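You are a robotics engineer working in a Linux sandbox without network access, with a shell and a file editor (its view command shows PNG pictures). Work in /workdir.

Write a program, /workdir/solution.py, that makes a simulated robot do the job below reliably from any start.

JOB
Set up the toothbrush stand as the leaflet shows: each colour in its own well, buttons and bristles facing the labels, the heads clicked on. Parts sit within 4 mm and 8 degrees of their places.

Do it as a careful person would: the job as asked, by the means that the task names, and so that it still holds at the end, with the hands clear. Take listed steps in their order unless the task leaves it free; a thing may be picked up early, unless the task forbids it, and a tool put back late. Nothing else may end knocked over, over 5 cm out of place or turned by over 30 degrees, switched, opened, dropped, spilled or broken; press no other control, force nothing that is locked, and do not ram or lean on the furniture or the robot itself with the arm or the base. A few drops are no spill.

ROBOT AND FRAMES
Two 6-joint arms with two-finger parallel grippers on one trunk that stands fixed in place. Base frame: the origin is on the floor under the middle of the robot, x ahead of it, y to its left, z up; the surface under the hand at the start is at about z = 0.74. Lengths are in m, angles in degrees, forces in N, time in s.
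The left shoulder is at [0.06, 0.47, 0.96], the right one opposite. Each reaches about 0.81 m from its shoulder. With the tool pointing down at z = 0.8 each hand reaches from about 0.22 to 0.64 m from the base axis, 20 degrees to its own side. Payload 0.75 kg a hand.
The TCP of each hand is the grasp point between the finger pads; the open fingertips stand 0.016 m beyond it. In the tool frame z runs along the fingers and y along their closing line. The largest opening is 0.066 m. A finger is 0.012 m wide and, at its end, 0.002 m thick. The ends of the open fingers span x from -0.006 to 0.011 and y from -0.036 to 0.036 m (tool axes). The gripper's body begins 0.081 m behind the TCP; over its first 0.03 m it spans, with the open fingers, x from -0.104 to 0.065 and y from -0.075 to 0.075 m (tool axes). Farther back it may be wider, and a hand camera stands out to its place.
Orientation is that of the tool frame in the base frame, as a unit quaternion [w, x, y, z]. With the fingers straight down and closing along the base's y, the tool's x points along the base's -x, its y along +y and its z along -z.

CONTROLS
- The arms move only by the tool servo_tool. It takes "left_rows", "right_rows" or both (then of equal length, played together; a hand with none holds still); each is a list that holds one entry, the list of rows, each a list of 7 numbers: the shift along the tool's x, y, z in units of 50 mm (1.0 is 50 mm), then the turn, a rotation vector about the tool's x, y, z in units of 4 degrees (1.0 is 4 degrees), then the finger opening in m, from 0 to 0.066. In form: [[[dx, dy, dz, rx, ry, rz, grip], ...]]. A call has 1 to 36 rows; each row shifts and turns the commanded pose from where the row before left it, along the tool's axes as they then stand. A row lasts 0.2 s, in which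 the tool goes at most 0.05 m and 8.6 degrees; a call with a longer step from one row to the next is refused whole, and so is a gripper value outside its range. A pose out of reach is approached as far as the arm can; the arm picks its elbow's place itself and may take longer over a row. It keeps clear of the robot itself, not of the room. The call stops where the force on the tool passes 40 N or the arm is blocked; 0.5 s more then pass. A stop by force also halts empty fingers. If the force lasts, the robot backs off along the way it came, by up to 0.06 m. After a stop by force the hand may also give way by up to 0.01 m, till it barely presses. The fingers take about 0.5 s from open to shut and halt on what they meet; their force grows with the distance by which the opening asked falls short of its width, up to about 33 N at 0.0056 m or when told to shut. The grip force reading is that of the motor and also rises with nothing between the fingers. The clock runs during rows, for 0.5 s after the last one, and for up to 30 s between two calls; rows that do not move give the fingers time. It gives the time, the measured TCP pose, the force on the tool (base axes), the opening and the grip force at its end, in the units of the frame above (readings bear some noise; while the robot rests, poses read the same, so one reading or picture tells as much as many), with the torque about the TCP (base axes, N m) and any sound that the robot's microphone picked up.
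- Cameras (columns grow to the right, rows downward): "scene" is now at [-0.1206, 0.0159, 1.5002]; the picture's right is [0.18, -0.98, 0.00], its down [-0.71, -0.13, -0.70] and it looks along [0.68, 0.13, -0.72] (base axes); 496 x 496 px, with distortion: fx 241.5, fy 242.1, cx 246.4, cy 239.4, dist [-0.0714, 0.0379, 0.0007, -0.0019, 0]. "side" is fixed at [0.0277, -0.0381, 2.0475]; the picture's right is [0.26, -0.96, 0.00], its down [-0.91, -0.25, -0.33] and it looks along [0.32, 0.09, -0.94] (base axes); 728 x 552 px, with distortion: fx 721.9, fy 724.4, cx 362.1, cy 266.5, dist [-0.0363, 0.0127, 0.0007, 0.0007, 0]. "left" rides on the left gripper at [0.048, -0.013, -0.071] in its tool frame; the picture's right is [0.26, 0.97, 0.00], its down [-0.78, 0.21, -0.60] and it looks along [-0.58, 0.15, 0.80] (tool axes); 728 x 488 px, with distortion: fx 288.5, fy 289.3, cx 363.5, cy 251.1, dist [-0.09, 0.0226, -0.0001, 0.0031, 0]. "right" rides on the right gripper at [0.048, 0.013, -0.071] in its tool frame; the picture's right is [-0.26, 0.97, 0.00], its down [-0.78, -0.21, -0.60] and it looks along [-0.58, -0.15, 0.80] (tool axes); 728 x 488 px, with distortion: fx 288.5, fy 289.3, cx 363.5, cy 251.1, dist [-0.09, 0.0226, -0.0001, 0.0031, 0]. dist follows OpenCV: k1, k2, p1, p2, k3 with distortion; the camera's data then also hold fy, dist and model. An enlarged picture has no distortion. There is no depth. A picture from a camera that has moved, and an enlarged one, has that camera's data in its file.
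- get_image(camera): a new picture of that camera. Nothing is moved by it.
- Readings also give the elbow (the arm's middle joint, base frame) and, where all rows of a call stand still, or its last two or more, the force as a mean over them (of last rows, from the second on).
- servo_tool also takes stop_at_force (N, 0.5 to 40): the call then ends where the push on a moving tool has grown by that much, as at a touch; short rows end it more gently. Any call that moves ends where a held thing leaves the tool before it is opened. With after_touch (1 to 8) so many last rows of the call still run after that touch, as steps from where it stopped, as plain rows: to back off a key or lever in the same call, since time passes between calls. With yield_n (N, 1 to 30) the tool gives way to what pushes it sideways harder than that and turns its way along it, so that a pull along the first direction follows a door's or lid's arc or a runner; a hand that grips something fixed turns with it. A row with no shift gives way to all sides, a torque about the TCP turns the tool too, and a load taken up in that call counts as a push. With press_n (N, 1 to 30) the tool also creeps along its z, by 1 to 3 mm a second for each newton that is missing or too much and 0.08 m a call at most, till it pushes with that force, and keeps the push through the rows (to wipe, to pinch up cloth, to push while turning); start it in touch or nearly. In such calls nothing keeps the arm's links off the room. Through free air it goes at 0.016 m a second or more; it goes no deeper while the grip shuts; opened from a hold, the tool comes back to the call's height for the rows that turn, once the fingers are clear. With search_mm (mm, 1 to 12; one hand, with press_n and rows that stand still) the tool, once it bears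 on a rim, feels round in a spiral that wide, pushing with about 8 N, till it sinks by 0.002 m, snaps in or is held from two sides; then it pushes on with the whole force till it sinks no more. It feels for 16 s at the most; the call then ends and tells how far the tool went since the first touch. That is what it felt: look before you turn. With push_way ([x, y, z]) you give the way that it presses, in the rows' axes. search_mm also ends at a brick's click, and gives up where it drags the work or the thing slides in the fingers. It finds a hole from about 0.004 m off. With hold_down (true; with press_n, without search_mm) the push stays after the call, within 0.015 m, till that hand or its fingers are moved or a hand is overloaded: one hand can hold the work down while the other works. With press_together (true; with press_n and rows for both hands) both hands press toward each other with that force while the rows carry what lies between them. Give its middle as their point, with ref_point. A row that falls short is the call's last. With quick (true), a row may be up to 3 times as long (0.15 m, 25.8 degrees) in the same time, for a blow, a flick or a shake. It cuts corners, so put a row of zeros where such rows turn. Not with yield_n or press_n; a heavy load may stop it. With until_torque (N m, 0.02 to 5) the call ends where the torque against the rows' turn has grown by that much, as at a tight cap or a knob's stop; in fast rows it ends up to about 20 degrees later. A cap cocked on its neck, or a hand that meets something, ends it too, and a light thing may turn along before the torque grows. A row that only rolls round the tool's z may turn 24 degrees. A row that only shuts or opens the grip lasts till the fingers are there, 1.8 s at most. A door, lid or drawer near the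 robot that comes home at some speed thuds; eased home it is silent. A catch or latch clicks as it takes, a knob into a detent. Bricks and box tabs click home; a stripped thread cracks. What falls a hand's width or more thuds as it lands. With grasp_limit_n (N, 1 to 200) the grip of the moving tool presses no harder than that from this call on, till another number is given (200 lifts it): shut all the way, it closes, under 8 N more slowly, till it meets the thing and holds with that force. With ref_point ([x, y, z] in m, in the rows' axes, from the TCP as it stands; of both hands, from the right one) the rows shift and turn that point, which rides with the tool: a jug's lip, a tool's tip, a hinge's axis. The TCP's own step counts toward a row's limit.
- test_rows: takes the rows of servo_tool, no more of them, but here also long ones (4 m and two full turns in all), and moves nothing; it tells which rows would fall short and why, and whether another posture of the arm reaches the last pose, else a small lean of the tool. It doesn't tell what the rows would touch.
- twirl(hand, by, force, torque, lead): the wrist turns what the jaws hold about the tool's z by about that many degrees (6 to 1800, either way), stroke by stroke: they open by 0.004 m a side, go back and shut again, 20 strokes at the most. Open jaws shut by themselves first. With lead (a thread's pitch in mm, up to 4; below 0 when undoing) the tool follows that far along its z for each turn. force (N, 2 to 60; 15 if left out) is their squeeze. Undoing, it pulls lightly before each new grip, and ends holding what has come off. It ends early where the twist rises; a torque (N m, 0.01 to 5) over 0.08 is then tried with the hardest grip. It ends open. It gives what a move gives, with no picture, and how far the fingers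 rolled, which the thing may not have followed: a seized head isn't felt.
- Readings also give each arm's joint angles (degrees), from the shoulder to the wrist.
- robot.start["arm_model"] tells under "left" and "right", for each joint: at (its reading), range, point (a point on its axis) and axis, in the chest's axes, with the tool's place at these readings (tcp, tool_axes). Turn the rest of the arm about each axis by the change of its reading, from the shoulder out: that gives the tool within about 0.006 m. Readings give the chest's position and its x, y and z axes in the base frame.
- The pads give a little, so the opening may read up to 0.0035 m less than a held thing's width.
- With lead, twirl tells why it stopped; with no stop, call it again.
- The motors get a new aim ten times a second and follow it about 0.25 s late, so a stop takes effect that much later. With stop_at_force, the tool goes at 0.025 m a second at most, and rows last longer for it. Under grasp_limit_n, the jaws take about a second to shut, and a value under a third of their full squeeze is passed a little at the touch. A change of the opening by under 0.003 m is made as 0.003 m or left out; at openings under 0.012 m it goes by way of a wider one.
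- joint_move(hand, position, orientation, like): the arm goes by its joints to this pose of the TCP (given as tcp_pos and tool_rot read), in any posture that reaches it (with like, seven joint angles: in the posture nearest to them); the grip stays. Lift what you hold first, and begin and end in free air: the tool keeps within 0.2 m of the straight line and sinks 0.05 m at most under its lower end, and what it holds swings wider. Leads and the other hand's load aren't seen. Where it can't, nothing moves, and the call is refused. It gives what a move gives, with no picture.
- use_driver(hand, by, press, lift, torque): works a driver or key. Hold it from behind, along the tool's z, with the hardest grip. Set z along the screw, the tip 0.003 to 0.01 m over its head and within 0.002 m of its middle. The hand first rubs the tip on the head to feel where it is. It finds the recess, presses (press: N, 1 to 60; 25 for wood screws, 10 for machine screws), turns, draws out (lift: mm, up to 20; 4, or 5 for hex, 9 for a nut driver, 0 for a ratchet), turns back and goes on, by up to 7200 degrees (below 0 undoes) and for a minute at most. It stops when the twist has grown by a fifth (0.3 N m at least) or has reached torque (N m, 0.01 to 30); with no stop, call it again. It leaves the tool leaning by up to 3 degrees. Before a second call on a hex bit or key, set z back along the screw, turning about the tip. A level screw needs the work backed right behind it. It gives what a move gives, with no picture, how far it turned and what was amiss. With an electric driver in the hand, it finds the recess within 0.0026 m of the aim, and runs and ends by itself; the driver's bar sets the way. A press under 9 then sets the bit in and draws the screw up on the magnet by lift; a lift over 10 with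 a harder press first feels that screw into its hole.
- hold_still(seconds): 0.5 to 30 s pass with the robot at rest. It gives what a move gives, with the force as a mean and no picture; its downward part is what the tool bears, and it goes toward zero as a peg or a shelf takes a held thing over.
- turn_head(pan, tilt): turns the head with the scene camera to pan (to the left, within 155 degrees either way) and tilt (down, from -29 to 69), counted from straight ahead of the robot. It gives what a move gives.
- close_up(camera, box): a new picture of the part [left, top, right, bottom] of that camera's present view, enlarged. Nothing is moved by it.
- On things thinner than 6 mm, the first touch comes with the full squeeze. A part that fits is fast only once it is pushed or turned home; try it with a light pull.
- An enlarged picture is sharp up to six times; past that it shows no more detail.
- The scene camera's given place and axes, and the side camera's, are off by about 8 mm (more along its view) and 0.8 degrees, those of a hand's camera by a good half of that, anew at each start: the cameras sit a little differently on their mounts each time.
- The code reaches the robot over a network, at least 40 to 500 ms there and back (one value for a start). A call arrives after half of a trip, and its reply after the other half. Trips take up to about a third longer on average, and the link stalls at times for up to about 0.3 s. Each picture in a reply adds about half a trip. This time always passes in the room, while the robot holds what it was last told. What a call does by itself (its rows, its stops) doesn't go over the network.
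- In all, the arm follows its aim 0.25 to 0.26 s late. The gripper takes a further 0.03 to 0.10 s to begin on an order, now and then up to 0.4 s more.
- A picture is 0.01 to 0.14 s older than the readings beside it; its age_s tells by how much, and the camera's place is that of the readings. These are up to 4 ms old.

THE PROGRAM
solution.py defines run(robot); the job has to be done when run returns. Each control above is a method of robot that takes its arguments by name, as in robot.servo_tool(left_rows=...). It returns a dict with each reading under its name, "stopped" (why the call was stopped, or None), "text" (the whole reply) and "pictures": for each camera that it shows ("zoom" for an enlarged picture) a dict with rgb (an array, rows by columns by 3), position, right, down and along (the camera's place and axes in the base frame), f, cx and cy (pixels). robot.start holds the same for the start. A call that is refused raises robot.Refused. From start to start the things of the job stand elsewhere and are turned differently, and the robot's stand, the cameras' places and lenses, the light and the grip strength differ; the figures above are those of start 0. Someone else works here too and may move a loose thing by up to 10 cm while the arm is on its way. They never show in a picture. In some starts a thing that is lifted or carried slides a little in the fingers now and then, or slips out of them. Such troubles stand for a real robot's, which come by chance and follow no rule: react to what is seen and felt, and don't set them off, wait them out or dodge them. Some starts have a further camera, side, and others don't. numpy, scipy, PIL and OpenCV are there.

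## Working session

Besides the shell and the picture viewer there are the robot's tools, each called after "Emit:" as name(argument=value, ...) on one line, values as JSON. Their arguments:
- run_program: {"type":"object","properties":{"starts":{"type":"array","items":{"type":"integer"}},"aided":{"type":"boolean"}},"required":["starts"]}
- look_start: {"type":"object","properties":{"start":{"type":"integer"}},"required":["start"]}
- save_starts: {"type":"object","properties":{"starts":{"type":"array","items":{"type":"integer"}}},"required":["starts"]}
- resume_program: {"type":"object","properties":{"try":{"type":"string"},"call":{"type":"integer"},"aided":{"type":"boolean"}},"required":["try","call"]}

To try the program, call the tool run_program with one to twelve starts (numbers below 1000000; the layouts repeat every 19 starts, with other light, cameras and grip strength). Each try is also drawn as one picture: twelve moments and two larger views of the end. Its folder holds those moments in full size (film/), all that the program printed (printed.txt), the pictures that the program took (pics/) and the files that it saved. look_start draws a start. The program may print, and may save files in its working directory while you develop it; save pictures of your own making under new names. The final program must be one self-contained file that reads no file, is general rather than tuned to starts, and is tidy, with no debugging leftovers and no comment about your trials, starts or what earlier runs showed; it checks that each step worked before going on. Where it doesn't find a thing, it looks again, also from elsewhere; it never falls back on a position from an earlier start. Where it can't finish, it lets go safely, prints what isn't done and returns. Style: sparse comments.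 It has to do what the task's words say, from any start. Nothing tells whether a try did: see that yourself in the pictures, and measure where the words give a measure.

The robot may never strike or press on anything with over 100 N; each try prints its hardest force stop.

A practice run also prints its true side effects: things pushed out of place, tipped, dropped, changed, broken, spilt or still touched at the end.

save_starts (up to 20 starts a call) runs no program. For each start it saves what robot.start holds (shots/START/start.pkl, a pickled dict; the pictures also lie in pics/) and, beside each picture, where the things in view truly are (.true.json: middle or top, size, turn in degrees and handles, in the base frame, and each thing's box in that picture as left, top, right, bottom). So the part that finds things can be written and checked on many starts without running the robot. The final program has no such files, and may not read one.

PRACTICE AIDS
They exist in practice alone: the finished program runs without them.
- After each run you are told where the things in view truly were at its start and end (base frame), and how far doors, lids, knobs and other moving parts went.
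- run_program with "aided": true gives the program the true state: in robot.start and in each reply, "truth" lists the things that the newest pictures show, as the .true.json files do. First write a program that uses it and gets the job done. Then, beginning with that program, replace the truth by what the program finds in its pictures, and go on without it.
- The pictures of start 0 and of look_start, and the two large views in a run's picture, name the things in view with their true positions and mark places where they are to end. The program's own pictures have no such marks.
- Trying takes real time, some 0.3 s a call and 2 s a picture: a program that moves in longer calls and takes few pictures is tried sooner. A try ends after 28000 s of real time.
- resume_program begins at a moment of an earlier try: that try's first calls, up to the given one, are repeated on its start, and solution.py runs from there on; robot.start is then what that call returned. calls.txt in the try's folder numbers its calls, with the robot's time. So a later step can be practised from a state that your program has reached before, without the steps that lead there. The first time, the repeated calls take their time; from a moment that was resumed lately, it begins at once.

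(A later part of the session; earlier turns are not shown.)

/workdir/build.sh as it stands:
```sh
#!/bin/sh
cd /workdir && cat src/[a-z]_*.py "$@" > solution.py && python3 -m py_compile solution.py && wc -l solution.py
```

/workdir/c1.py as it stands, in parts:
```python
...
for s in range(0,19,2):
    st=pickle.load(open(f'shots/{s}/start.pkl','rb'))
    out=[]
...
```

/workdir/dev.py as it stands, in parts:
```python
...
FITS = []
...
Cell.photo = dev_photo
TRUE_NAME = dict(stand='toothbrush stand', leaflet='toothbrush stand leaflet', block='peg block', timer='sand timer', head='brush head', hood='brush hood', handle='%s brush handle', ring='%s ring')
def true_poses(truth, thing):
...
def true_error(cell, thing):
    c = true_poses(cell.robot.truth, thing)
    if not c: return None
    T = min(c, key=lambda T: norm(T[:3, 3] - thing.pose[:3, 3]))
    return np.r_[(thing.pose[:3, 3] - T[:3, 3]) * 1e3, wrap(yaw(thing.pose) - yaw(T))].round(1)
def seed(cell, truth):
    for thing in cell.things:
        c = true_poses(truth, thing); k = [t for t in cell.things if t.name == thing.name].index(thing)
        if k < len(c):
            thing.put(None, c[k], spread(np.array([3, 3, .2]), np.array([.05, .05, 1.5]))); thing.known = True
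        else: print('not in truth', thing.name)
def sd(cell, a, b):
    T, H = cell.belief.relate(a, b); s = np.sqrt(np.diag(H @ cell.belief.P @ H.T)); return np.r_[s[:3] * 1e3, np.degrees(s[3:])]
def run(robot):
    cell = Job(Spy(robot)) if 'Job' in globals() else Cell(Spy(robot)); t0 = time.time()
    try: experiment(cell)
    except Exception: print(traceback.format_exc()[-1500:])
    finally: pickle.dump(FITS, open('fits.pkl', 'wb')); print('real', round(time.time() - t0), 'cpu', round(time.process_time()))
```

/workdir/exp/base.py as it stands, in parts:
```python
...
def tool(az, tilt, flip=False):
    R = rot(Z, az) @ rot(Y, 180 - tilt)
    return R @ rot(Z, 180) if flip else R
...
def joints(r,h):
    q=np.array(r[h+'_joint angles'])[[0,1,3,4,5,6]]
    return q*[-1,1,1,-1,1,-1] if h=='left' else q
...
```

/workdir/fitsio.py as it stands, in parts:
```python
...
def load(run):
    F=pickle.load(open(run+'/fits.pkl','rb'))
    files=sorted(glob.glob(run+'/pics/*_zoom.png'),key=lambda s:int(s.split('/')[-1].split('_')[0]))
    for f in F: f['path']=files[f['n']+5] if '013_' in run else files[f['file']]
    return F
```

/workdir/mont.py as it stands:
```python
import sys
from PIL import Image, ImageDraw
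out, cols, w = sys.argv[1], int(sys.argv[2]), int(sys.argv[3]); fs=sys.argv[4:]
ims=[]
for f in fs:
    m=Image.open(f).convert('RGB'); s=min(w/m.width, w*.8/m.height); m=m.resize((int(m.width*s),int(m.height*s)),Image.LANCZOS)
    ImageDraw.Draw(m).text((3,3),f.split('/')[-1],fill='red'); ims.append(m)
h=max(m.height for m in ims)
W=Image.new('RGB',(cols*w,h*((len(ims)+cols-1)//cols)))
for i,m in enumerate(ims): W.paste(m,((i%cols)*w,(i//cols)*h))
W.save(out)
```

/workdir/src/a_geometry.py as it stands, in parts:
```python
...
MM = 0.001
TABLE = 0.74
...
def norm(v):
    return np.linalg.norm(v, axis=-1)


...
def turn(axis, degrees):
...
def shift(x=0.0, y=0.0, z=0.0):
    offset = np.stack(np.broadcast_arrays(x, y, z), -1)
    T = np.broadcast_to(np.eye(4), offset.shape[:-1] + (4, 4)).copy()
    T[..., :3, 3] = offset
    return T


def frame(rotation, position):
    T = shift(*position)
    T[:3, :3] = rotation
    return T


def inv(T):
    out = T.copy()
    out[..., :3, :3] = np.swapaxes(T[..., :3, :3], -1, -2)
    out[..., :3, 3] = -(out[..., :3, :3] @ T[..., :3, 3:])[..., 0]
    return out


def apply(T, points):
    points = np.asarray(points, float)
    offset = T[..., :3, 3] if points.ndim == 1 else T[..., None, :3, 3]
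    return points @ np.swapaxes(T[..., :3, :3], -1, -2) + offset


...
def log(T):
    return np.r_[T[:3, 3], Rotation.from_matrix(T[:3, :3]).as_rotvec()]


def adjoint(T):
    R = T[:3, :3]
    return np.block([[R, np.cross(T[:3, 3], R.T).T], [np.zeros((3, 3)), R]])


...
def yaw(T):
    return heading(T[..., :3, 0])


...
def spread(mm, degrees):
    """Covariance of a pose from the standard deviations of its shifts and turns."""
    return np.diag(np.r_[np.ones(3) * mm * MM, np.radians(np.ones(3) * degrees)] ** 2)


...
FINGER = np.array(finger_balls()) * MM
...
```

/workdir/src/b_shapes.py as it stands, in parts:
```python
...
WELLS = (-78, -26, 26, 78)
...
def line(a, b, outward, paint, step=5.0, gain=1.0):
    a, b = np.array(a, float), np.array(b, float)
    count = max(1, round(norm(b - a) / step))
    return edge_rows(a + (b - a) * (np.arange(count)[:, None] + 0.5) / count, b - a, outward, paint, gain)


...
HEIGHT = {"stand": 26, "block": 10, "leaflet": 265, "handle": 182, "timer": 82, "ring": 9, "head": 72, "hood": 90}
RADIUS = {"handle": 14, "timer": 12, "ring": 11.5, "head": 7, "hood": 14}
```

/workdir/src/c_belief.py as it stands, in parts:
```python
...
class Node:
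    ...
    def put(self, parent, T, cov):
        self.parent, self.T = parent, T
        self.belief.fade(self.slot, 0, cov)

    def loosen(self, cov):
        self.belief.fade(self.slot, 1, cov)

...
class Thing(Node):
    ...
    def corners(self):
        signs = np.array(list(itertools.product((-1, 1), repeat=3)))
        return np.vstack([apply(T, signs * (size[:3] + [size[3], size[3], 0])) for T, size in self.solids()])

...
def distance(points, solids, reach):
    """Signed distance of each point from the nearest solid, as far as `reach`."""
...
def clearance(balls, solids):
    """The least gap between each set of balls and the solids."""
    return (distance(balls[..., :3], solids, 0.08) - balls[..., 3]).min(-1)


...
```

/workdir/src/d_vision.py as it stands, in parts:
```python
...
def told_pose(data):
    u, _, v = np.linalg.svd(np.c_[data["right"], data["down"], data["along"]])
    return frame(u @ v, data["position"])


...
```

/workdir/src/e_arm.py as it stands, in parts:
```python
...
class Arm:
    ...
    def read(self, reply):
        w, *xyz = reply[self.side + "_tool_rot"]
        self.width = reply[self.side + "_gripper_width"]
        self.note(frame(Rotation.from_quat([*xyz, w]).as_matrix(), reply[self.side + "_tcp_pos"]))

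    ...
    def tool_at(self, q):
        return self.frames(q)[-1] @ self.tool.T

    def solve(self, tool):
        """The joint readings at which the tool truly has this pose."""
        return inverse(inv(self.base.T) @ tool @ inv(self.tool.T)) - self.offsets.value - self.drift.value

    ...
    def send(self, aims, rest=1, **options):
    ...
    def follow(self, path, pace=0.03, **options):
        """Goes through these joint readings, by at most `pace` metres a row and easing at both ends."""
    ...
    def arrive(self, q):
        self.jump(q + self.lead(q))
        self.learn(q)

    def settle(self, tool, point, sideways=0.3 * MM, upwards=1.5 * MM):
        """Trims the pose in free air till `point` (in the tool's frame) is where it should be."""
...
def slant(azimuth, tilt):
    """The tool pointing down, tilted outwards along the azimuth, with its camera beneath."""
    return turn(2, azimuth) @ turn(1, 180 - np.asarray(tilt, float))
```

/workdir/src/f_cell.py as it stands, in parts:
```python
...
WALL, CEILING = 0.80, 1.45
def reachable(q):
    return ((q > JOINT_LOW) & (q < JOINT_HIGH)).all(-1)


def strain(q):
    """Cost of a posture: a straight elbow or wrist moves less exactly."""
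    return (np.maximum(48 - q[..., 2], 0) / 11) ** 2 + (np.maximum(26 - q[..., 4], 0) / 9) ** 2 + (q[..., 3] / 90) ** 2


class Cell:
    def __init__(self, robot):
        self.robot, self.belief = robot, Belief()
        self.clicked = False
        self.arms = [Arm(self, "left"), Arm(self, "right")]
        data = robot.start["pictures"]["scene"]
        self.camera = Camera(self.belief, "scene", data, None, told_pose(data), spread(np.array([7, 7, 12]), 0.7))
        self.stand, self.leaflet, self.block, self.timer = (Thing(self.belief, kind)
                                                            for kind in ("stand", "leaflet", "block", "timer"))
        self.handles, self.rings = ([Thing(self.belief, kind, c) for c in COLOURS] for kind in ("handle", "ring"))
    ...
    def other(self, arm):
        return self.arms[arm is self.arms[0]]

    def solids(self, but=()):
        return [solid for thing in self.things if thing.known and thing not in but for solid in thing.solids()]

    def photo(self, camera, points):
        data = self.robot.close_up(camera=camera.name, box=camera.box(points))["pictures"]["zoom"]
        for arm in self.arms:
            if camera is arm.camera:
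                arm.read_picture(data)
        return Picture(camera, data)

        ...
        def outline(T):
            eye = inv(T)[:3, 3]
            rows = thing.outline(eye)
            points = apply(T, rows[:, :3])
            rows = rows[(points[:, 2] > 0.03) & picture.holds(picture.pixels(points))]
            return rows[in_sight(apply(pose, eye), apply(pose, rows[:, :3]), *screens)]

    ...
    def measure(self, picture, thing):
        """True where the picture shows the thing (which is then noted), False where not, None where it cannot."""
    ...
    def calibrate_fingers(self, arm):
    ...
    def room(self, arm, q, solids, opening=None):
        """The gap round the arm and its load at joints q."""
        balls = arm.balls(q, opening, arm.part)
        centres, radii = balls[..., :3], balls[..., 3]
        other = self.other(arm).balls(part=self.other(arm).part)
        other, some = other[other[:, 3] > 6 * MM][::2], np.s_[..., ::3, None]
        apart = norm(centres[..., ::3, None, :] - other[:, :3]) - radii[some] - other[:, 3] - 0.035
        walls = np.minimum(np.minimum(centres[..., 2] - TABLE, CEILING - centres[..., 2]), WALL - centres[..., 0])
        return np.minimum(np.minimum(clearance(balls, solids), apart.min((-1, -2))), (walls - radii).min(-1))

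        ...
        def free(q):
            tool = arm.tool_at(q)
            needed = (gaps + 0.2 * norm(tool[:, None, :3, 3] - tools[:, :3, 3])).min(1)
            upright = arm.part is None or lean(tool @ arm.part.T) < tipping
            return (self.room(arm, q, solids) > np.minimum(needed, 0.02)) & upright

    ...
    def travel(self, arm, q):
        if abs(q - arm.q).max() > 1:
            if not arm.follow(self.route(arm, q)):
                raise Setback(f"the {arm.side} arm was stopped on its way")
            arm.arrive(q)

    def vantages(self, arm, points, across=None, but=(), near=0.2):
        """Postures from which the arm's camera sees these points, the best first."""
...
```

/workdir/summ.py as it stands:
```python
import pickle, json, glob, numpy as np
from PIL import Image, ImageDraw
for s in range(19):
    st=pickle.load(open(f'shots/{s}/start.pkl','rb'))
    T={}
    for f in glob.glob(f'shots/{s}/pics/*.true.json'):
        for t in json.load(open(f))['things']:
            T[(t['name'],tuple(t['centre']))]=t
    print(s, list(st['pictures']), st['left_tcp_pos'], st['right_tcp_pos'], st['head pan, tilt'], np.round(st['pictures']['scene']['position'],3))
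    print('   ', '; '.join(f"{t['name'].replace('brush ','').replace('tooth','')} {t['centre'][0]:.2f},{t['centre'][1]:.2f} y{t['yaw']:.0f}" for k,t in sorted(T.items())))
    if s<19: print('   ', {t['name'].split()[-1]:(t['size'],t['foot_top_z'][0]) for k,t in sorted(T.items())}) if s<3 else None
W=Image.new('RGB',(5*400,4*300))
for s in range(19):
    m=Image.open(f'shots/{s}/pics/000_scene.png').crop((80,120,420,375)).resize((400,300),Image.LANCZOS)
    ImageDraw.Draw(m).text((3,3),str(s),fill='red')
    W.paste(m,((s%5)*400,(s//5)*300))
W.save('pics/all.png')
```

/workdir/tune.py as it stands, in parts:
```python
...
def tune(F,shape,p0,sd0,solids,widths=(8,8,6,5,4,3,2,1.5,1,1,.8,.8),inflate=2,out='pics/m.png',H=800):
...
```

```bash
cd /workdir
cat > src/g_plan.py <<'EOF'


# ---------------------------------------------------------------- planning grips

TILTS, AZIMUTHS = np.arange(0, 76, 5), np.arange(0, 360, 5)
# For each kind: height of the grip (mm), reach of the fingertips past the axis (mm), squeeze (N), best tilt.
GRIPS = {"timer": (74, 8, 14, 25), "handle": (138, 9, 200, 20), "ring": (0, 4.3, 12, 15),
         "head": (14, 7, 200, 45), "hood": (70, 8, 10, 35)}
FACING = ("handle", "head")
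LIFT, SLACK, RELAY_COST = 25 * MM, 14 * MM, 5.0


class Grips:
    """All the ways to hold a part, by tilt and azimuth: the tool's pose in the part's frame."""

    def __init__(self, part):
        height, reach, self.squeeze, best = GRIPS[part.kind]
        tilt, radius = TILTS[:, None] + 0.0 * AZIMUTHS, RADIUS[part.kind]
        sin, cos = np.sin(np.radians(tilt)), np.maximum(np.cos(np.radians(tilt)), 0.01)
        height = np.maximum(height, 2 + 4.6 * sin + reach * cos)
        self.poses = shift(z=height * MM) @ slant(AZIMUTHS, tilt) @ shift(-3.5 * MM, 0, (reach - 15.35) * MM)
        clear = np.minimum((radius + 12) / np.maximum(sin, 0.01), (HEIGHT[part.kind] - height + 12) / cos)
        self.backs = self.poses @ shift(z=-(clear + reach) * MM)
        self.width = 2 * radius * MM
        self.cost = ((tilt - best) / 45) ** 2


class Station:
    """A place where a part is taken up or put down, and what each grip costs there."""

    def __init__(self, cell, part, pose, lift=LIFT, solids=None):
        self.cell, self.part, self.pose, self.lift = cell, part, pose, lift
        self.solids = cell.solids([part]) if solids is None else solids
        self.grips, self.joints, self.costs = Grips(part), {}, {}
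        tools = pose @ self.grips.poses
        for arm in cell.arms:
            q = arm.solve(np.array([tools, pose @ self.grips.backs, shift(z=lift) @ tools]))
            cost = self.grips.cost + strain(q[0]) + 0.5 * strain(q[1:]).max(0)
            smooth = (abs(q - q[0]) < 50).all((0, -1)) & (abs(tools[..., 2, 1]) < 0.1)
            self.joints[arm], self.costs[arm] = q, np.where(reachable(q).all(0) & smooth, cost, np.inf)

    def check_room(self, margin=3 * MM):
        for arm, cost in self.costs.items():
            good = np.isfinite(cost)
            if good.any():
                at, back, up = self.joints[arm][:, good]
                balls = arm.balls(np.array([at, (at + back) / 2, back, (at + up) / 2, up]), self.grips.width + SLACK)
                body = balls[..., 2 * len(FINGER):, :]
                gap = np.minimum(clearance(balls, self.solids), headroom(body)).min(0)
                cost[good] += np.where(gap > margin, (np.maximum(16 * MM - gap, 0) / (6 * MM)) ** 2, np.inf)
        return self


def turns(fixed, free):
    """For each yaw of the free station, the cost of the best grip that serves both, with that grip's index."""
    steps = np.arange(len(AZIMUTHS))
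    total = (fixed + np.moveaxis(free[:, (steps[:, None] + steps) % len(steps)], 1, 0)).reshape(len(steps), -1)
    return total.min(1), total.argmin(1)


def spots(cell, part):
    """Free places on the table to put a part down on."""
    points = np.array([(x, y, TABLE + 0.005) for x in np.arange(0.22, 0.6, 0.03) for y in np.arange(-0.3, 0.5, 0.03)])
    gaps = distance(points, cell.solids([part]), 0.09)
    return [(shift(*p[:2], TABLE), ((0.09 - gap) / 0.04) ** 2) for p, gap in zip(points, gaps) if gap > 0.035]


def plan_move(source, target, direct_only=False):
    """The next move towards the target: (cost, arm, grip, pose to put the part at, whether that is the target)."""
    cell, part = source.cell, source.part
    facing = part.kind in FACING
    options = []
    for arm in cell.arms:
        cost, grip = turns(source.costs[arm], target.costs[arm])
        k = 0 if facing else cost.argmin()
        options.append((cost[k], arm, grip[k], target.pose @ turn(2, AZIMUTHS[k]), True))

    def relay(spot, extra):
        onward = np.min([turns(target.costs[arm], spot.costs[arm])[0] for arm in cell.arms], 0)
        found = []
        for arm in cell.arms:
            cost, grip = turns(source.costs[arm], spot.costs[arm])
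            cost = cost + (onward if facing else onward.min()) + extra + RELAY_COST
            k = cost.argmin()
            found.append((cost[k], arm, grip[k], spot.pose @ turn(2, AZIMUTHS[k]), False))
        return min(found, key=lambda option: option[0])

    floor = sum(min(cost.min() for cost in station.costs.values()) for station in (source, target))
    if min(option[0] for option in options) > floor + RELAY_COST and not direct_only:
        places = [(Station(cell, part, pose, solids=source.solids), extra) for pose, extra in spots(cell, part)]
        hopes = np.array([relay(*place)[0] for place in places])
        for i in np.argsort(hopes)[:40]:
            if hopes[i] < min(option[0] for option in options):
                options.append(relay(places[i][0].check_room(), places[i][1]))
    return min(options, key=lambda option: option[0])
EOF
python3 - <<'EOF'
s=open('/workdir/src/f_cell.py').read()
s=s.replace('''class Cell:
''','''def headroom(balls):
    x, _, z, radius = np.moveaxis(balls, -1, 0)
    return (np.minimum(np.minimum(z - TABLE, CEILING - z), WALL - x) - radius).min(-1)


class Cell:
''')
s=s.replace('''        walls = np.minimum(np.minimum(centres[..., 2] - TABLE, CEILING - centres[..., 2]), WALL - centres[..., 0])
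        return np.minimum(np.minimum(clearance(balls, solids), apart.min((-1, -2))), (walls - radii).min(-1))''','''        return np.minimum(np.minimum(clearance(balls, solids), apart.min((-1, -2))), headroom(balls))''')
open('/workdir/src/f_cell.py','w').write(s)
EOF
cat > off.py <<'EOF'
# offline cell from a saved start with true poses
import pickle,json,glob,time,sys
exec(''.join(open(f).read() for f in sorted(glob.glob('src/[a-z]_*.py'))))
_d=open('dev.py').read(); exec(_d[_d.index('TRUE_NAME ='):_d.index('def run(robot)')])
np.set_printoptions(precision=2,suppress=True,linewidth=200)
class R:
    Refused=ValueError
def truth_of(s):
    T={}
    for f in glob.glob(f'shots/{s}/pics/*.true.json'):
        for t in json.load(open(f))['things']: T[(t['name'],tuple(t['centre']))]=t
    return list(T.values())
def offline(s,cls=None):
    r=R(); r.start=pickle.load(open(f'shots/{s}/start.pkl','rb')); r.truth=truth_of(s); c=(cls or Cell)(r); seed(c,r.truth)
    for a in c.arms: a.q=a.home
    return c
EOF
cat > t3.py <<'EOF'
exec(open('off.py').read())
c=offline(0)
for cam in ('side','scene'):
    d=c.robot.start['pictures'][cam]; im=np.ascontiguousarray(d['rgb']); K=np.array([[d['f'],0,d['cx']],[0,d['f'],d['cy']],[0,0,1]])
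    for t in (c.leaflet,c.block):
        T=inv(told_pose(d))@t.pose; r=t.outline(inv(T)[:3,3]); uv=cv2.projectPoints(apply(T,r[:,:3]),np.zeros(3),np.zeros(3),K,np.array(d['dist'],float))[0][:,0]
        for p in uv: cv2.circle(im,tuple(int(v) for v in p),1,(255,0,0),-1)
    cv2.imwrite(f'pics/{cam}.png',im[...,::-1])
EOF
python3 t3.py && python3 mont.py pics/m.png 2 900 pics/side.png pics/scene.png
```

```text
(no output)
```

View /workdir/pics/m.png

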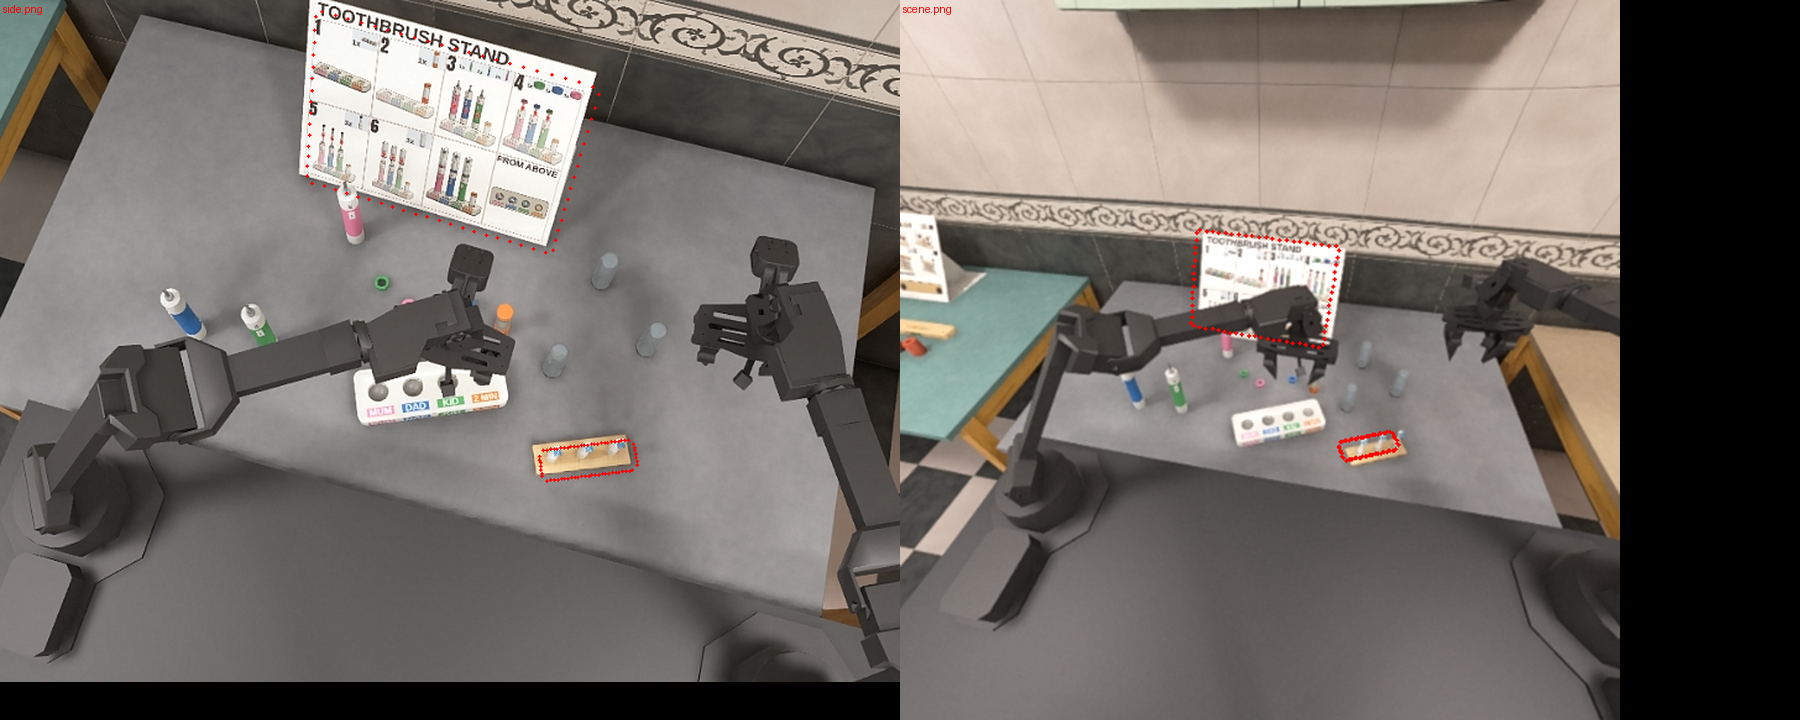

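```bash
cd /workdir && cat >> src/g_plan.py <<'EOF'


class Seat:
    """Where one of these parts belongs on its host, and how far above that it first meets the host."""

    def __init__(self, parts, host, place, entry):
        self.parts, self.host, self.T, self.entry = parts, host, shift(*np.array(place) * MM), entry * MM
        self.part = None

    @property
    def pose(self):
        return self.host.pose @ self.T

    def station(self, cell, part, more=()):
        stack = [thing for thing in cell.things if self.host.kind == "handle" and self.host in (thing, thing.parent)]
        solids = cell.solids([part, *stack]) + list(more)
        return Station(cell, part, self.pose, self.entry + 15 * MM, solids).check_room()


def next_seat(cell, seats):
    """The seat to fill first, so that it does not bar the way to the others."""
    costs = {}

    def cost(seat, filled):
        if (seat, filled) not in costs:
            more = [solid for other in filled for solid in other.parts[0].solids(other.pose)]
            costs[seat, filled] = min(c.min(initial=99) for c in seat.station(cell, seat.parts[0], more).costs.values())
        return costs[seat, filled]

    return min(itertools.permutations(seats),
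               key=lambda order: sum(cost(seat, frozenset(order[:i])) for i, seat in enumerate(order)))[0]
EOF
cat > t4.py <<'EOF'
exec(open('off.py').read())
for s in map(int,sys.argv[1:]):
    c=offline(s); t0=time.time(); print('start',s)
    if not all(t.known for t in c.parts): continue
    stages=[[Seat([c.timer],c.stand,(78,4,6),20)],[Seat([h],c.stand,(x,4,6),20) for h,x in zip(c.handles,WELLS)],
      [Seat([r],h,(0,0,150),32) for r,h in zip(c.rings,c.handles)],[Seat(c.heads,h,(0,0,159),23) for h in c.handles],[Seat(c.hoods,h,(0,0,150),82) for h in c.handles]]
    for seats in stages:
        out=[]
        while seats:
            seat=next_seat(c,seats); seats.remove(seat); free=[p for p in seat.parts if p.parent is None]
            for k in range(4):
                plans=[(plan_move(Station(c,p,p.pose).check_room(),seat.station(c,p)),p) for p in free]
                (cost,arm,g,pose,final),p=min(plans,key=lambda x:x[0][0]); free=[p]
                out.append(f"{p.kind[:4]} {arm.side[0]} t{TILTS[g//72]} c{cost:.1f}"+('' if final else f' via{pose[:2,3]}'))
                if final: p.put(seat.host,inv(seat.host.pose)@pose,0); break
                p.put(None,pose,0)
        print('   ',' | '.join(out))
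    print('    cpu',round(time.time()-t0))
EOF
(python3 t4.py 0 1 2 3 4 5 6 7 8 9 > /tmp/a.txt 2>&1 &) ; timeout 570 python3 t4.py 10 11 12 13 14 15 16 17 18 > /tmp/b.txt 2>&1; sleep 5; cat /tmp/a.txt /tmp/b.txt
```

```text
start 0
    time r t25 c0.0
    hand l t20 c0.0 | hand l t20 c0.0 | hand l t20 c0.0
    ring l t15 c0.0 | ring l t15 c0.0 | ring l t15 c0.0
    head l t30 c3.7 | head l t35 c4.4 | head r t20 c4.2
    hood r t35 c0.0 | hood l t35 c0.2 | hood r t70 c4.6
    cpu 77
not in truth leaflet
start 1
    time l t25 c0.0
    hand l t20 c0.0 | hand l t15 c0.1 | hand l t15 c0.1
    ring l t15 c0.0 | ring l t0 c0.2 | ring l t15 c0.0
    head l t30 c3.8 | head l t35 c3.8 | head r t35 c4.2
    hood l t30 c0.0 | hood r t60 c3.0 | hood r t35 c5.1 via[0.28 0.15] | hood l t35 c0.0
    cpu 53
not in truth leaflet
start 2
    time r t20 c5.0 via[ 0.25 -0.06] | time l t25 c0.0
    hand l t30 c0.7 | hand l t20 c0.0 | hand l t45 c1.9
    ring l t20 c0.0 | ring l t15 c0.0 | ring l t15 c0.0
    head r t25 c8.9 via[ 0.25 -0.18] | head l t35 c0.1 | head r t30 c8.8 via[ 0.25 -0.18] | head l t35 c0.1 | head r t35 c8.8 via[ 0.34 -0.15] | head l t35 c0.1
    hood l t35 c0.0 | hood l t30 c0.0 | hood r t30 c5.0 via[ 0.34 -0.12] | hood l t35 c0.0
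    cpu 55
start 3
    time l t25 c0.0
    hand l t15 c0.1 | hand l t15 c0.1 | hand l t15 c0.1
    ring l t15 c0.0 | ring l t15 c0.0 | ring l t15 c0.0
    head l t25 c4.0 | head l t15 c4.4 | head l t25 c4.4
    hood l t30 c0.1 | hood l t30 c0.2 | hood r t25 c5.1 via[ 0.49 -0.03] | hood l t35 c0.0
    cpu 59
not in truth leaflet
start 4
    time r t25 c0.0
    hand l t20 c0.0 | hand l t20 c0.1 | hand l t15 c0.1
    ring l t15 c0.0 | ring l t20 c0.1 | ring l t25 c0.2
    head l t35 c3.9 | head l t35 c3.8 | head r t45 c4.1
    hood l t30 c0.2 | hood r t35 c5.1 via[0.34 0.12] | hood l t30 c0.1 | hood r t50 c0.5
    cpu 28
not in truth leaflet
start 5
    time l t25 c0.0
    hand l t20 c0.1 | hand l t15 c0.1 | hand l t15 c0.1
    ring l t15 c0.0 | ring l t15 c0.0 | ring l t15 c0.0
    head l t45 c4.3 | head l t60 c7.8 | head r t35 c8.8 via[ 0.28 -0.18] | head l t35 c0.2
    hood l t50 c1.7 | hood r t30 c5.0 via[ 0.46 -0.03] | hood l t35 c0.0 | hood l t0 cinf
    cpu 54
not in truth leaflet
start 6
    time l t25 c0.0
    hand l t20 c0.0 | hand l t20 c0.0 | hand l t15 c0.1
    ring l t15 c0.0 | ring l t15 c0.0 | ring l t15 c0.0
    head l t30 c3.8 | head l t30 c3.8 | head l t25 c3.9
    hood l t30 c0.1 | hood l t25 c0.1 | hood r t60 c1.9
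    cpu 43
not in truth leaflet
start 7
    time l t30 c0.1
    hand l t25 c0.1 | hand l t20 c0.1 | hand l t15 c0.0
    ring l t15 c0.0 | ring l t20 c0.0 | ring l t25 c0.5
    head l t45 c4.2 | head r t35 c8.8 via[0.22 0.18] | head l t40 c0.2 | head r t35 c8.8 via[0.34 0.15] | head l t40 c0.1
    hood l t40 c0.5 | hood l t35 c0.1 | hood l t30 c0.1
    cpu 36
not in truth leaflet
start 8
    time r t30 c0.0
    hand l t60 c3.1 | hand l t35 c0.3 | hand l t20 c0.0
    ring r t45 c2.3 | ring l t35 c0.4 | ring l t25 c0.2
    head r t45 c8.4 | head r t45 c6.2 | head r t50 c4.2
    hood r t60 c1.8 | hood l t45 c0.6 | hood l t35 c0.2
    cpu 25
start 9
    time l t25 c0.0
    hand l t20 c0.0 | hand l t15 c0.1 | hand l t15 c0.1
    ring l t25 c0.1 | ring l t15 c0.0 | ring l t15 c0.0
    head r t50 c8.9 via[ 0.22 -0.18] | head l t35 c0.1 | head r t45 c8.9 via[ 0.22 -0.18] | head l t35 c0.1 | head l t0 c7.1
    hood l t35 c0.2 | hood l t30 c0.1 | hood l t0 cinf
    cpu 45
start 10
    time r t40 c0.5
    hand l t20 c0.0 | hand l t15 c0.1 | hand l t20 c0.0
    ring l t15 c0.0 | ring l t15 c0.0 | ring l t15 c0.0
    head l t30 c3.8 | head l t20 c4.5 | head l t50 c4.4
    hood l t35 c0.0 | hood l t35 c0.0 | hood l t45 c0.5
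    cpu 78
not in truth leaflet
start 11
    time l t25 c0.0
    hand l t20 c0.0 | hand l t20 c0.0 | hand l t15 c0.1
    ring l t15 c0.0 | ring l t10 c0.0 | ring l t15 c0.0
    head l t30 c3.7 | head r t50 c5.3 | head r t35 c4.3
    hood l t35 c0.0 | hood l t30 c0.2 | hood r t45 c0.3
    cpu 63
start 12
    time l t25 c0.0
    hand l t20 c0.0 | hand l t15 c0.1 | hand l t15 c0.1
    ring l t15 c0.0 | ring l t15 c0.0 | ring l t15 c0.0
    head l t40 c4.2 | head r t45 c7.1 | head l t35 c8.9 via[0.25 0.48] | head l t35 c0.2
    hood l t35 c0.0 | hood l t50 c1.4 | hood r t50 c1.0
    cpu 48
not in truth leaflet
start 13
    time l t30 c0.1
    hand l t20 c0.1 | hand l t20 c0.1 | hand l t20 c0.0
    ring l t15 c0.0 | ring l t15 c0.0 | ring l t20 c0.1
    head l t25 c3.8 | head l t25 c3.8 | head l t30 c3.7
    hood l t35 c0.0 | hood l t35 c0.0 | hood r t30 c5.1 via[0.28 0.12] | hood l t35 c0.0
    cpu 39
not in truth leaflet
start 14
    time r t30 c0.0
    hand l t15 c0.1 | hand l t15 c0.1 | hand l t15 c0.1
    ring l t15 c0.0 | ring r t40 c1.3 | ring l t15 c0.0
    head r t50 c8.7 via[ 0.4  -0.27] | head r t50 c0.1 | head r t40 c5.2 | head r t45 c3.9
    hood l t30 c0.1 | hood l t25 c0.1 | hood l t30 c0.2
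    cpu 47
not in truth leaflet
start 15
    time r t45 c0.9
    hand l t20 c0.0 | hand l t25 c0.4 | hand l t20 c0.0
    ring l t15 c0.0 | ring l t30 c0.5 | ring l t10 c0.0
    head l t45 c3.9 | head l t30 c3.9 | head l t25 c4.4
    hood l t30 c0.0 | hood l t55 c3.0 | hood r t30 c5.0 via[ 0.52 -0.  ] | hood l t35 c0.0
    cpu 55
start 16
    time l t25 c0.0
    hand l t20 c5.0 via[0.22 0.12] | hand r t20 c0.0 | hand l t35 c1.6 | hand l t50 c2.5
    ring l t15 c5.0 via[0.34 0.09] | ring r t15 c0.0 | ring l t50 c2.8 | ring l t40 c0.7
    head r t40 c3.7 | head r t20 c4.2 | head r t40 c3.9
    hood r t35 c0.0 | hood r t50 c1.1 | hood l t50 c0.8
    cpu 46
not in truth leaflet
start 17
    time l t25 c0.0
    hand l t15 c0.1 | hand l t20 c0.0 | hand l t15 c0.1
    ring l t15 c0.0 | ring l t15 c0.0 | ring l t15 c0.0
    head l t30 c3.9 | head l t30 c3.9 | head l t30 c3.8
    hood l t25 c0.1 | hood l t25 c0.1 | hood l t40 c0.2
    cpu 44
not in truth leaflet
start 18
    time r t25 c0.0
    hand l t20 c0.0 | hand l t20 c0.0 | hand l t15 c0.1
    ring l t15 c0.0 | ring l t15 c0.0 | ring l t15 c0.0
    head l t30 c3.8 | head r t45 c4.5 | head r t25 c4.0
    hood l t30 c0.0 | hood l t30 c0.1 | hood l t25 c0.2
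    cpu 52
```

```bash
cd /workdir && cat > t5.py <<'EOF'
exec(open('off.py').read())
for s in (5,9):
    c=offline(s)
    for p in c.hoods:
        st=Station(c,p,p.pose); a=[v.min() for v in st.costs.values()]; st.check_room(); print(s,p.pose[:2,3],np.array(a),np.array([v.min() for v in st.costs.values()]))
    print(c.stand.pose[:2,3],yaw(c.stand.pose),c.leaflet.pose[:2,3],yaw(c.leaflet.pose))
EOF
python3 t5.py; python3 summ.py | grep -A1 -E "^(5|9) " | cut -c1-700
```

```text
not in truth leaflet
5 [ 0.46 -0.15] [0.9  0.08] [0.9  0.08]
5 [0.66 0.09] [0.01  inf] [0.01  inf]
5 [ 0.57 -0.16] [ inf 0.01] [ inf 0.01]
[0.47 0.19] 161.0 [0. 0.] 0.0
9 [0.4  0.13] [0.07 0.  ] [0.07 0.05]
9 [0.66 0.1 ] [0.01  inf] [0.01  inf]
9 [0.4  0.05] [0.05 0.01] [0.05 0.01]
[0.54 0.18] 109.0 [0.79 0.26] -91.0
5 ['scene', 'right', 'left', 'side'] [0.3621, 0.2095, 1.0411] [0.2776, -0.0839, 1.0641] [19.1, 49.0] [-0.127  0.028  1.496]
    blue handle 0.49,0.47 y-79; blue ring 0.28,0.29 y108; head 0.58,-0.06 y-95; head 0.58,-0.01 y-95; head 0.58,0.03 y-95; hood 0.46,-0.15 y21; hood 0.57,-0.16 y-44; hood 0.66,0.09 y-13; green handle 0.52,0.30 y-81; green ring 0.57,0.43 y-56; peg block 0.58,-0.01 y-95; pink handle 0.52,0.39 y-71; pink ring 0.41,0.36 y-16; sand timer 0.51,0.08 y93; stand 0.47,0.19 y161
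--
9 ['scene', 'right', 'left', 'side'] [0.4223, 0.2587, 1.0068] [0.3388, -0.1022, 0.9988] [8.4, 46.6] [-0.121  0.013  1.499]
    blue handle 0.64,0.51 y-113; blue ring 0.35,0.37 y178; head 0.39,-0.02 y-66; head 0.41,-0.06 y-66; head 0.42,-0.10 y-66; hood 0.40,0.13 y105; hood 0.40,0.05 y-180; hood 0.66,0.10 y62; green handle 0.54,0.35 y-61; green ring 0.59,0.44 y-49; peg block 0.41,-0.06 y-66; pink handle 0.46,0.39 y-100; pink ring 0.46,0.64 y-72; sand timer 0.39,0.26 y50; stand 0.54,0.18 y109; stand leaflet 0.79,0.26 y-91
```

```bash
cd /workdir && cat > t5.py <<'EOF'
exec(open('off.py').read())
for s in (5,9):
    c=offline(s)
    for h,x,hd,r in zip(c.handles,WELLS,c.heads,c.rings): h.put(c.stand,shift(x*MM,4*MM,6*MM),0); hd.put(h,shift(z=.159),0); r.put(h,shift(z=.15),0)
    seats=[Seat(c.hoods,h,(0,0,150),82) for h in c.handles]
    for seat in seats:
        for more in ([],[s for o in seats if o is not seat for s in c.hoods[0].solids(o.pose)]):
            st=seat.station(c,c.hoods[1],more); print(s,seat.pose[:2,3],np.array([v.min() for v in st.costs.values()]),st.costs[c.arms[0]].min(1))
    src=Station(c,c.hoods[1],c.hoods[1].pose).check_room(); print(src.costs[c.arms[0]].min(1))
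EOF
python3 t5.py
```

```text
not in truth leaflet
5 [0.54 0.16] [ 0. inf] [ inf  inf  inf 2.25 0.24 0.05 0.01 0.   0.13 0.33 0.83 1.45 1.52 1.72 1.8  2.  ]
5 [0.54 0.16] [0.05  inf] [ inf  inf  inf 2.25 0.24 0.05 0.05 0.59 2.24  inf 5.58 5.26 4.81 4.33 4.03 3.89]
5 [0.49 0.18] [ 0. inf] [2.67 0.99 0.31 0.2  0.11 0.05 0.01 0.   0.01 0.27 0.67 0.9  1.13 1.39 1.66 1.96]
5 [0.49 0.18] [0.03  inf] [2.67 0.99 0.31 0.2  0.11 0.05 0.03 0.04 0.12 0.3  1.24 2.8  3.71 3.99 3.89 3.85]
5 [0.44 0.2 ] [0.   3.94] [0.6  0.44 0.31 0.2  0.11 0.05 0.01 0.   0.06 0.36 0.49 0.65 0.84 1.06 1.3  1.58]
5 [0.44 0.2 ] [0.   4.18] [0.6  0.44 0.31 0.2  0.11 0.05 0.01 0.   0.06 0.37 0.66 0.86 1.09 1.33 1.6  1.89]
[inf inf inf inf inf inf inf inf inf inf inf inf inf inf inf inf]
9 [0.56 0.11] [0.04 3.14] [ inf  inf  inf  inf  inf  inf 0.65 0.04 0.11 0.28 0.73 0.93 1.04 1.33 1.59 1.94]
9 [0.56 0.11] [0.77 3.14] [ inf  inf  inf  inf  inf  inf 1.91 0.77 2.22  inf 5.21 4.46 3.65 3.13 3.04 2.88]
9 [0.54 0.16] [0.03  inf] [ inf  inf  inf  inf 0.67 0.05 0.03 0.05 0.16 0.36 0.63 0.85 1.12 1.43 1.76 2.13]
9 [0.54 0.16] [0.1 inf] [ inf  inf  inf  inf 1.   0.13 0.1  0.15 0.26 0.44 0.92 1.65 2.26 2.75 3.18 3.63]
9 [0.53 0.2 ] [ 0. inf] [ inf  inf 0.88 0.2  0.11 0.05 0.01 0.   0.01 0.23 0.58 0.76 0.97 1.19 1.46 1.76]
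9 [0.53 0.2 ] [ 0. inf] [ inf  inf 0.93 0.2  0.11 0.05 0.01 0.   0.01 0.23 0.58 0.76 0.97 1.19 1.46 1.76]
[inf inf inf inf inf inf inf inf inf inf inf inf inf inf inf inf]
```

```bash
cd /workdir && python3 - <<'EOF'
s=open('src/g_plan.py').read()
s=s.replace('''        self.poses = shift(z=height * MM) @ slant(AZIMUTHS, tilt) @ shift(-3.5 * MM, 0, (reach - 15.35) * MM)
''','''        self.pad = np.array([3.5, 0, 15.35 - reach]) * MM
        self.poses = shift(z=height * MM) @ slant(AZIMUTHS, tilt) @ shift(*-self.pad)
''')
s=s.replace('''        self.solids = cell.solids([part]) if solids is None else solids
''','''        self.solids = cell.solids([part, part.parent]) if solids is None else solids
''')
s=s.replace('''        places = [(Station(cell, part, pose, solids=source.solids), extra) for pose, extra in spots(cell, part)]''','''        solids = cell.solids([part])
        places = [(Station(cell, part, pose, solids=solids), extra) for pose, extra in spots(cell, part)]''')
s=s.replace("np.arange(0.22, 0.6, 0.03) for y in np.arange(-0.3, 0.5, 0.03)","np.arange(0.23, 0.6, 0.04) for y in np.arange(-0.3, 0.5, 0.04)")
s=s.replace("options.append((cost[k], arm, grip[k], target","options.append((cost[k], arm, divmod(grip[k], len(AZIMUTHS)), target").replace("found.append((cost[k], arm, grip[k], spot","found.append((cost[k], arm, divmod(grip[k], len(AZIMUTHS)), spot")
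open('src/g_plan.py','w').write(s)
EOF
cat > exp/x2.py <<'EOF'
def look(cell, camera, things, points):
    p = cell.photo(camera, points); out = []
    for t in things:
        n = len(FITS); r = cell.measure(p, t); out.append(f"{t.kind}:{r}" + (f"/{FITS[-1]['q']:.2f}/{FITS[-1]['s']:.0f}/n{len(FITS[-1]['rows'])}" if len(FITS) > n else ''))
    print('   look', camera.name, getattr(p, 'n', None), *out)
def dev6(T):
    v = log(T); return np.r_[v[:3] * 1e3, np.degrees(v[3:])]
def begin(cell):
    for arm in cell.arms:
        up = shift(z=1.12 - arm.tool.pose[2, 3]) @ arm.tool.pose
        arm.line(shift(*(arm.mount[:3, 3] - up[:3, 3]) * [.15, .15, 0]) @ up, .03)
    for arm in cell.arms:
        arm.follow([arm.home]); arm.arrive(arm.home)
def prepare(cell):
    begin(cell)
    pic = cell.photo(cell.camera, np.array([(x, y, TABLE) for x in (.2, .7) for y in (-.35, .65)]))
    names = {t['name'] for t in cell.robot.truth}
    seed(cell, cell.robot.truth + [t for t in cell.robot.start['truth'] if t['name'] not in names])
    for h in cell.heads: h.put(cell.block, inv(cell.block.pose) @ h.pose, spread(np.array([.7, .7, .2]), np.array([.3, .3, 2])))
    for arm in cell.arms:
        arm.grip(.04); cell.calibrate_fingers(arm)
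    for arm in cell.arms:
        for k in range(4):
            qs = cell.vantages(arm, cell.stand.corners(), near=.42 - .04 * k, across=None if k == 0 else arm.camera.pose[:3, 3])
            qs = [q for q in qs if arm.tool_at(q)[2, 3] > 1.0]
            cell.travel(arm, qs[0])
            look(cell, arm.camera, [cell.stand], apply(cell.stand.pose, apply(inv(cell.stand.pose), cell.stand.corners()) * (1.5 if k == 0 else 1)))
        cell.travel(arm, arm.home)
    look(cell, cell.camera, [cell.stand, cell.block, cell.timer], np.vstack([cell.stand.corners(), cell.block.corners()]))
def pick(cell, arm, part, grip):
    grips = Grips(part); hold, back = grips.poses[grip], grips.backs[grip]
    cell.travel(cell.other(arm), cell.other(arm).home)
    arm.grip(grips.width + SLACK)
    cell.travel(arm, arm.solve(part.pose @ back))
    look(cell, arm.camera, [part], part.corners())
    arm.settle(part.pose @ back, grips.pad, 1 * MM)
    arm.line(part.pose @ hold)
    arm.settle(part.pose @ hold, grips.pad, .5 * MM, .8 * MM)
    look(cell, arm.camera, [part], part.corners())
    arm.settle(part.pose @ hold, grips.pad, .5 * MM, .8 * MM)
    print('   before closing', dev6(inv(part.pose @ hold) @ arm.tool.pose))
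    arm.grip(0, grasp_limit_n=grips.squeeze); arm.send([], rest=4)
    print('   width', arm.width, 'force', cell.robot.last[arm.side + '_gripper_force'])
    T = inv(arm.tool.pose) @ part.pose; A = adjoint(hold @ shift(*grips.pad))
    T = shift(y=-apply(T @ hold, grips.pad)[1]) @ T
    part.put(arm.tool, T, A @ spread(np.array([1, .3, 1]), np.array([1.5, 2.5, 1.5])) @ A.T); arm.part = part
    arm.line(shift(z=LIFT) @ arm.tool.pose)
    look(cell, arm.camera, [part], part.corners())
    F = hold @ shift(*grips.pad)
    print('   in hand', dev6(shift(*-grips.pad) @ part.T @ F), sd(cell, arm.tool, part), 'width', arm.width)
    return grips, F
def hover(cell, arm, part, host, T, height, grips, F):
    goal = lambda dz: shift(z=dz) @ host.pose @ T @ inv(part.T)
    A = adjoint(F); part.loosen(A @ spread(np.array([.5, .1, .5]), np.array([.5, 1, .5])) @ A.T)
    cell.travel(arm, arm.solve(goal(height)))
    pts = np.vstack([part.corners(), apply(host.pose @ T, [[0, 0, 0], [.05, .05, 0], [-.05, -.05, 0]])])
    look(cell, arm.camera, [host, part], pts); print('      sd', sd(cell, host, part), dev6(inv(host.pose @ T) @ part.pose))
    look(cell, cell.camera, [host, part], pts); print('      sd', sd(cell, host, part), dev6(inv(host.pose @ T) @ part.pose))
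    other = cell.other(arm); pts = apply(host.pose @ T, [[0, 0, height + .03], [.03, .03, height - .03], [-.03, -.03, height - .03], [.03, -.03, height - .03], [-.03, .03, height - .03]])
    qs = cell.vantages(other, pts, across=arm.camera.pose[:3, 3], but=[part, host])
    if len(qs):
        cell.travel(other, qs[0]); look(cell, other.camera, [host, part], np.vstack([pts, part.corners()])); print('      sd', sd(cell, host, part), dev6(inv(host.pose @ T) @ part.pose))
    print('   in hand', dev6(shift(*-grips.pad) @ part.T @ F))
    arm.settle(goal(height), part.T[:3, 3])
    return goal, pts
def descend(cell, arm, part, host, T, goal, heights):
    for h in heights:
        arm.line(goal(h * MM), .006); d = dev6(inv(host.pose @ T) @ part.pose); r = cell.robot.last
        print(f'   h {h}', d, np.array(r[arm.side + '_force']), 'CLICK' * cell.clicked)
        if d[2] - h > 3.5 or cell.clicked: break
def release(cell, arm, part, host, T, grips, grip):
    arm.grip(grips.width + SLACK); arm.part = None
    part.put(host, T, spread(np.array([.5, .5, 3]), np.array([.7, .7, 3])))
    arm.line(arm.tool.pose @ inv(grips.poses[grip]) @ grips.backs[grip])
    look(cell, arm.camera, [part], part.corners())
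    look(cell, cell.camera, [host, part], np.vstack([part.corners(), host.corners()]))
    print('   seated', dev6(inv(T) @ part.T), true_error(cell, part), [(t['foot_top_z'], t['tilt'], t['yaw']) for t in cell.robot.truth if norm(np.array(t['centre'][:2]) - part.pose[:2, 3]) < .01])
def do(cell, seat, part, heights):
    cost, arm, grip, pose, final = plan_move(Station(cell, part, part.pose).check_room(), seat.station(cell, part), True)
    print(part.name, arm.side, TILTS[grip[0]], round(cost, 1), 'call', cell.robot.n)
    T = inv(seat.host.pose) @ pose
    grips, F = pick(cell, arm, part, grip)
    goal, pts = hover(cell, arm, part, seat.host, T, seat.entry + 15 * MM, grips, F)
    cell.clicked = False
    descend(cell, arm, part, seat.host, T, goal, heights)
    look(cell, cell.other(arm).camera, [part], np.vstack([part.corners(), apply(seat.pose, [[.02, .02, 0], [-.02, -.02, 0]])]))
    release(cell, arm, part, seat.host, T, grips, grip)
def experiment(cell):
    prepare(cell)
    do(cell, Seat([], cell.stand, (78, 4, 6), 20), cell.timer, [24, 16, 10, 6, 3, 0])
    h = cell.handles[2]
    do(cell, Seat([], cell.stand, (26, 4, 6), 20), h, [24, 16, 10, 6, 3, 0])
    do(cell, Seat([], h, (0, 0, 150), 32), cell.rings[2], [36, 26, 12, 6, 3, 1])
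    do(cell, Seat([], h, (0, 0, 159), 23), cell.heads[0], [27, 20, 14, 8, 5, 3, 1, -1, -3, -5, -7])
EOF
./build.sh dev.py exp/x2.py
```

```text
1300 solution.py
```

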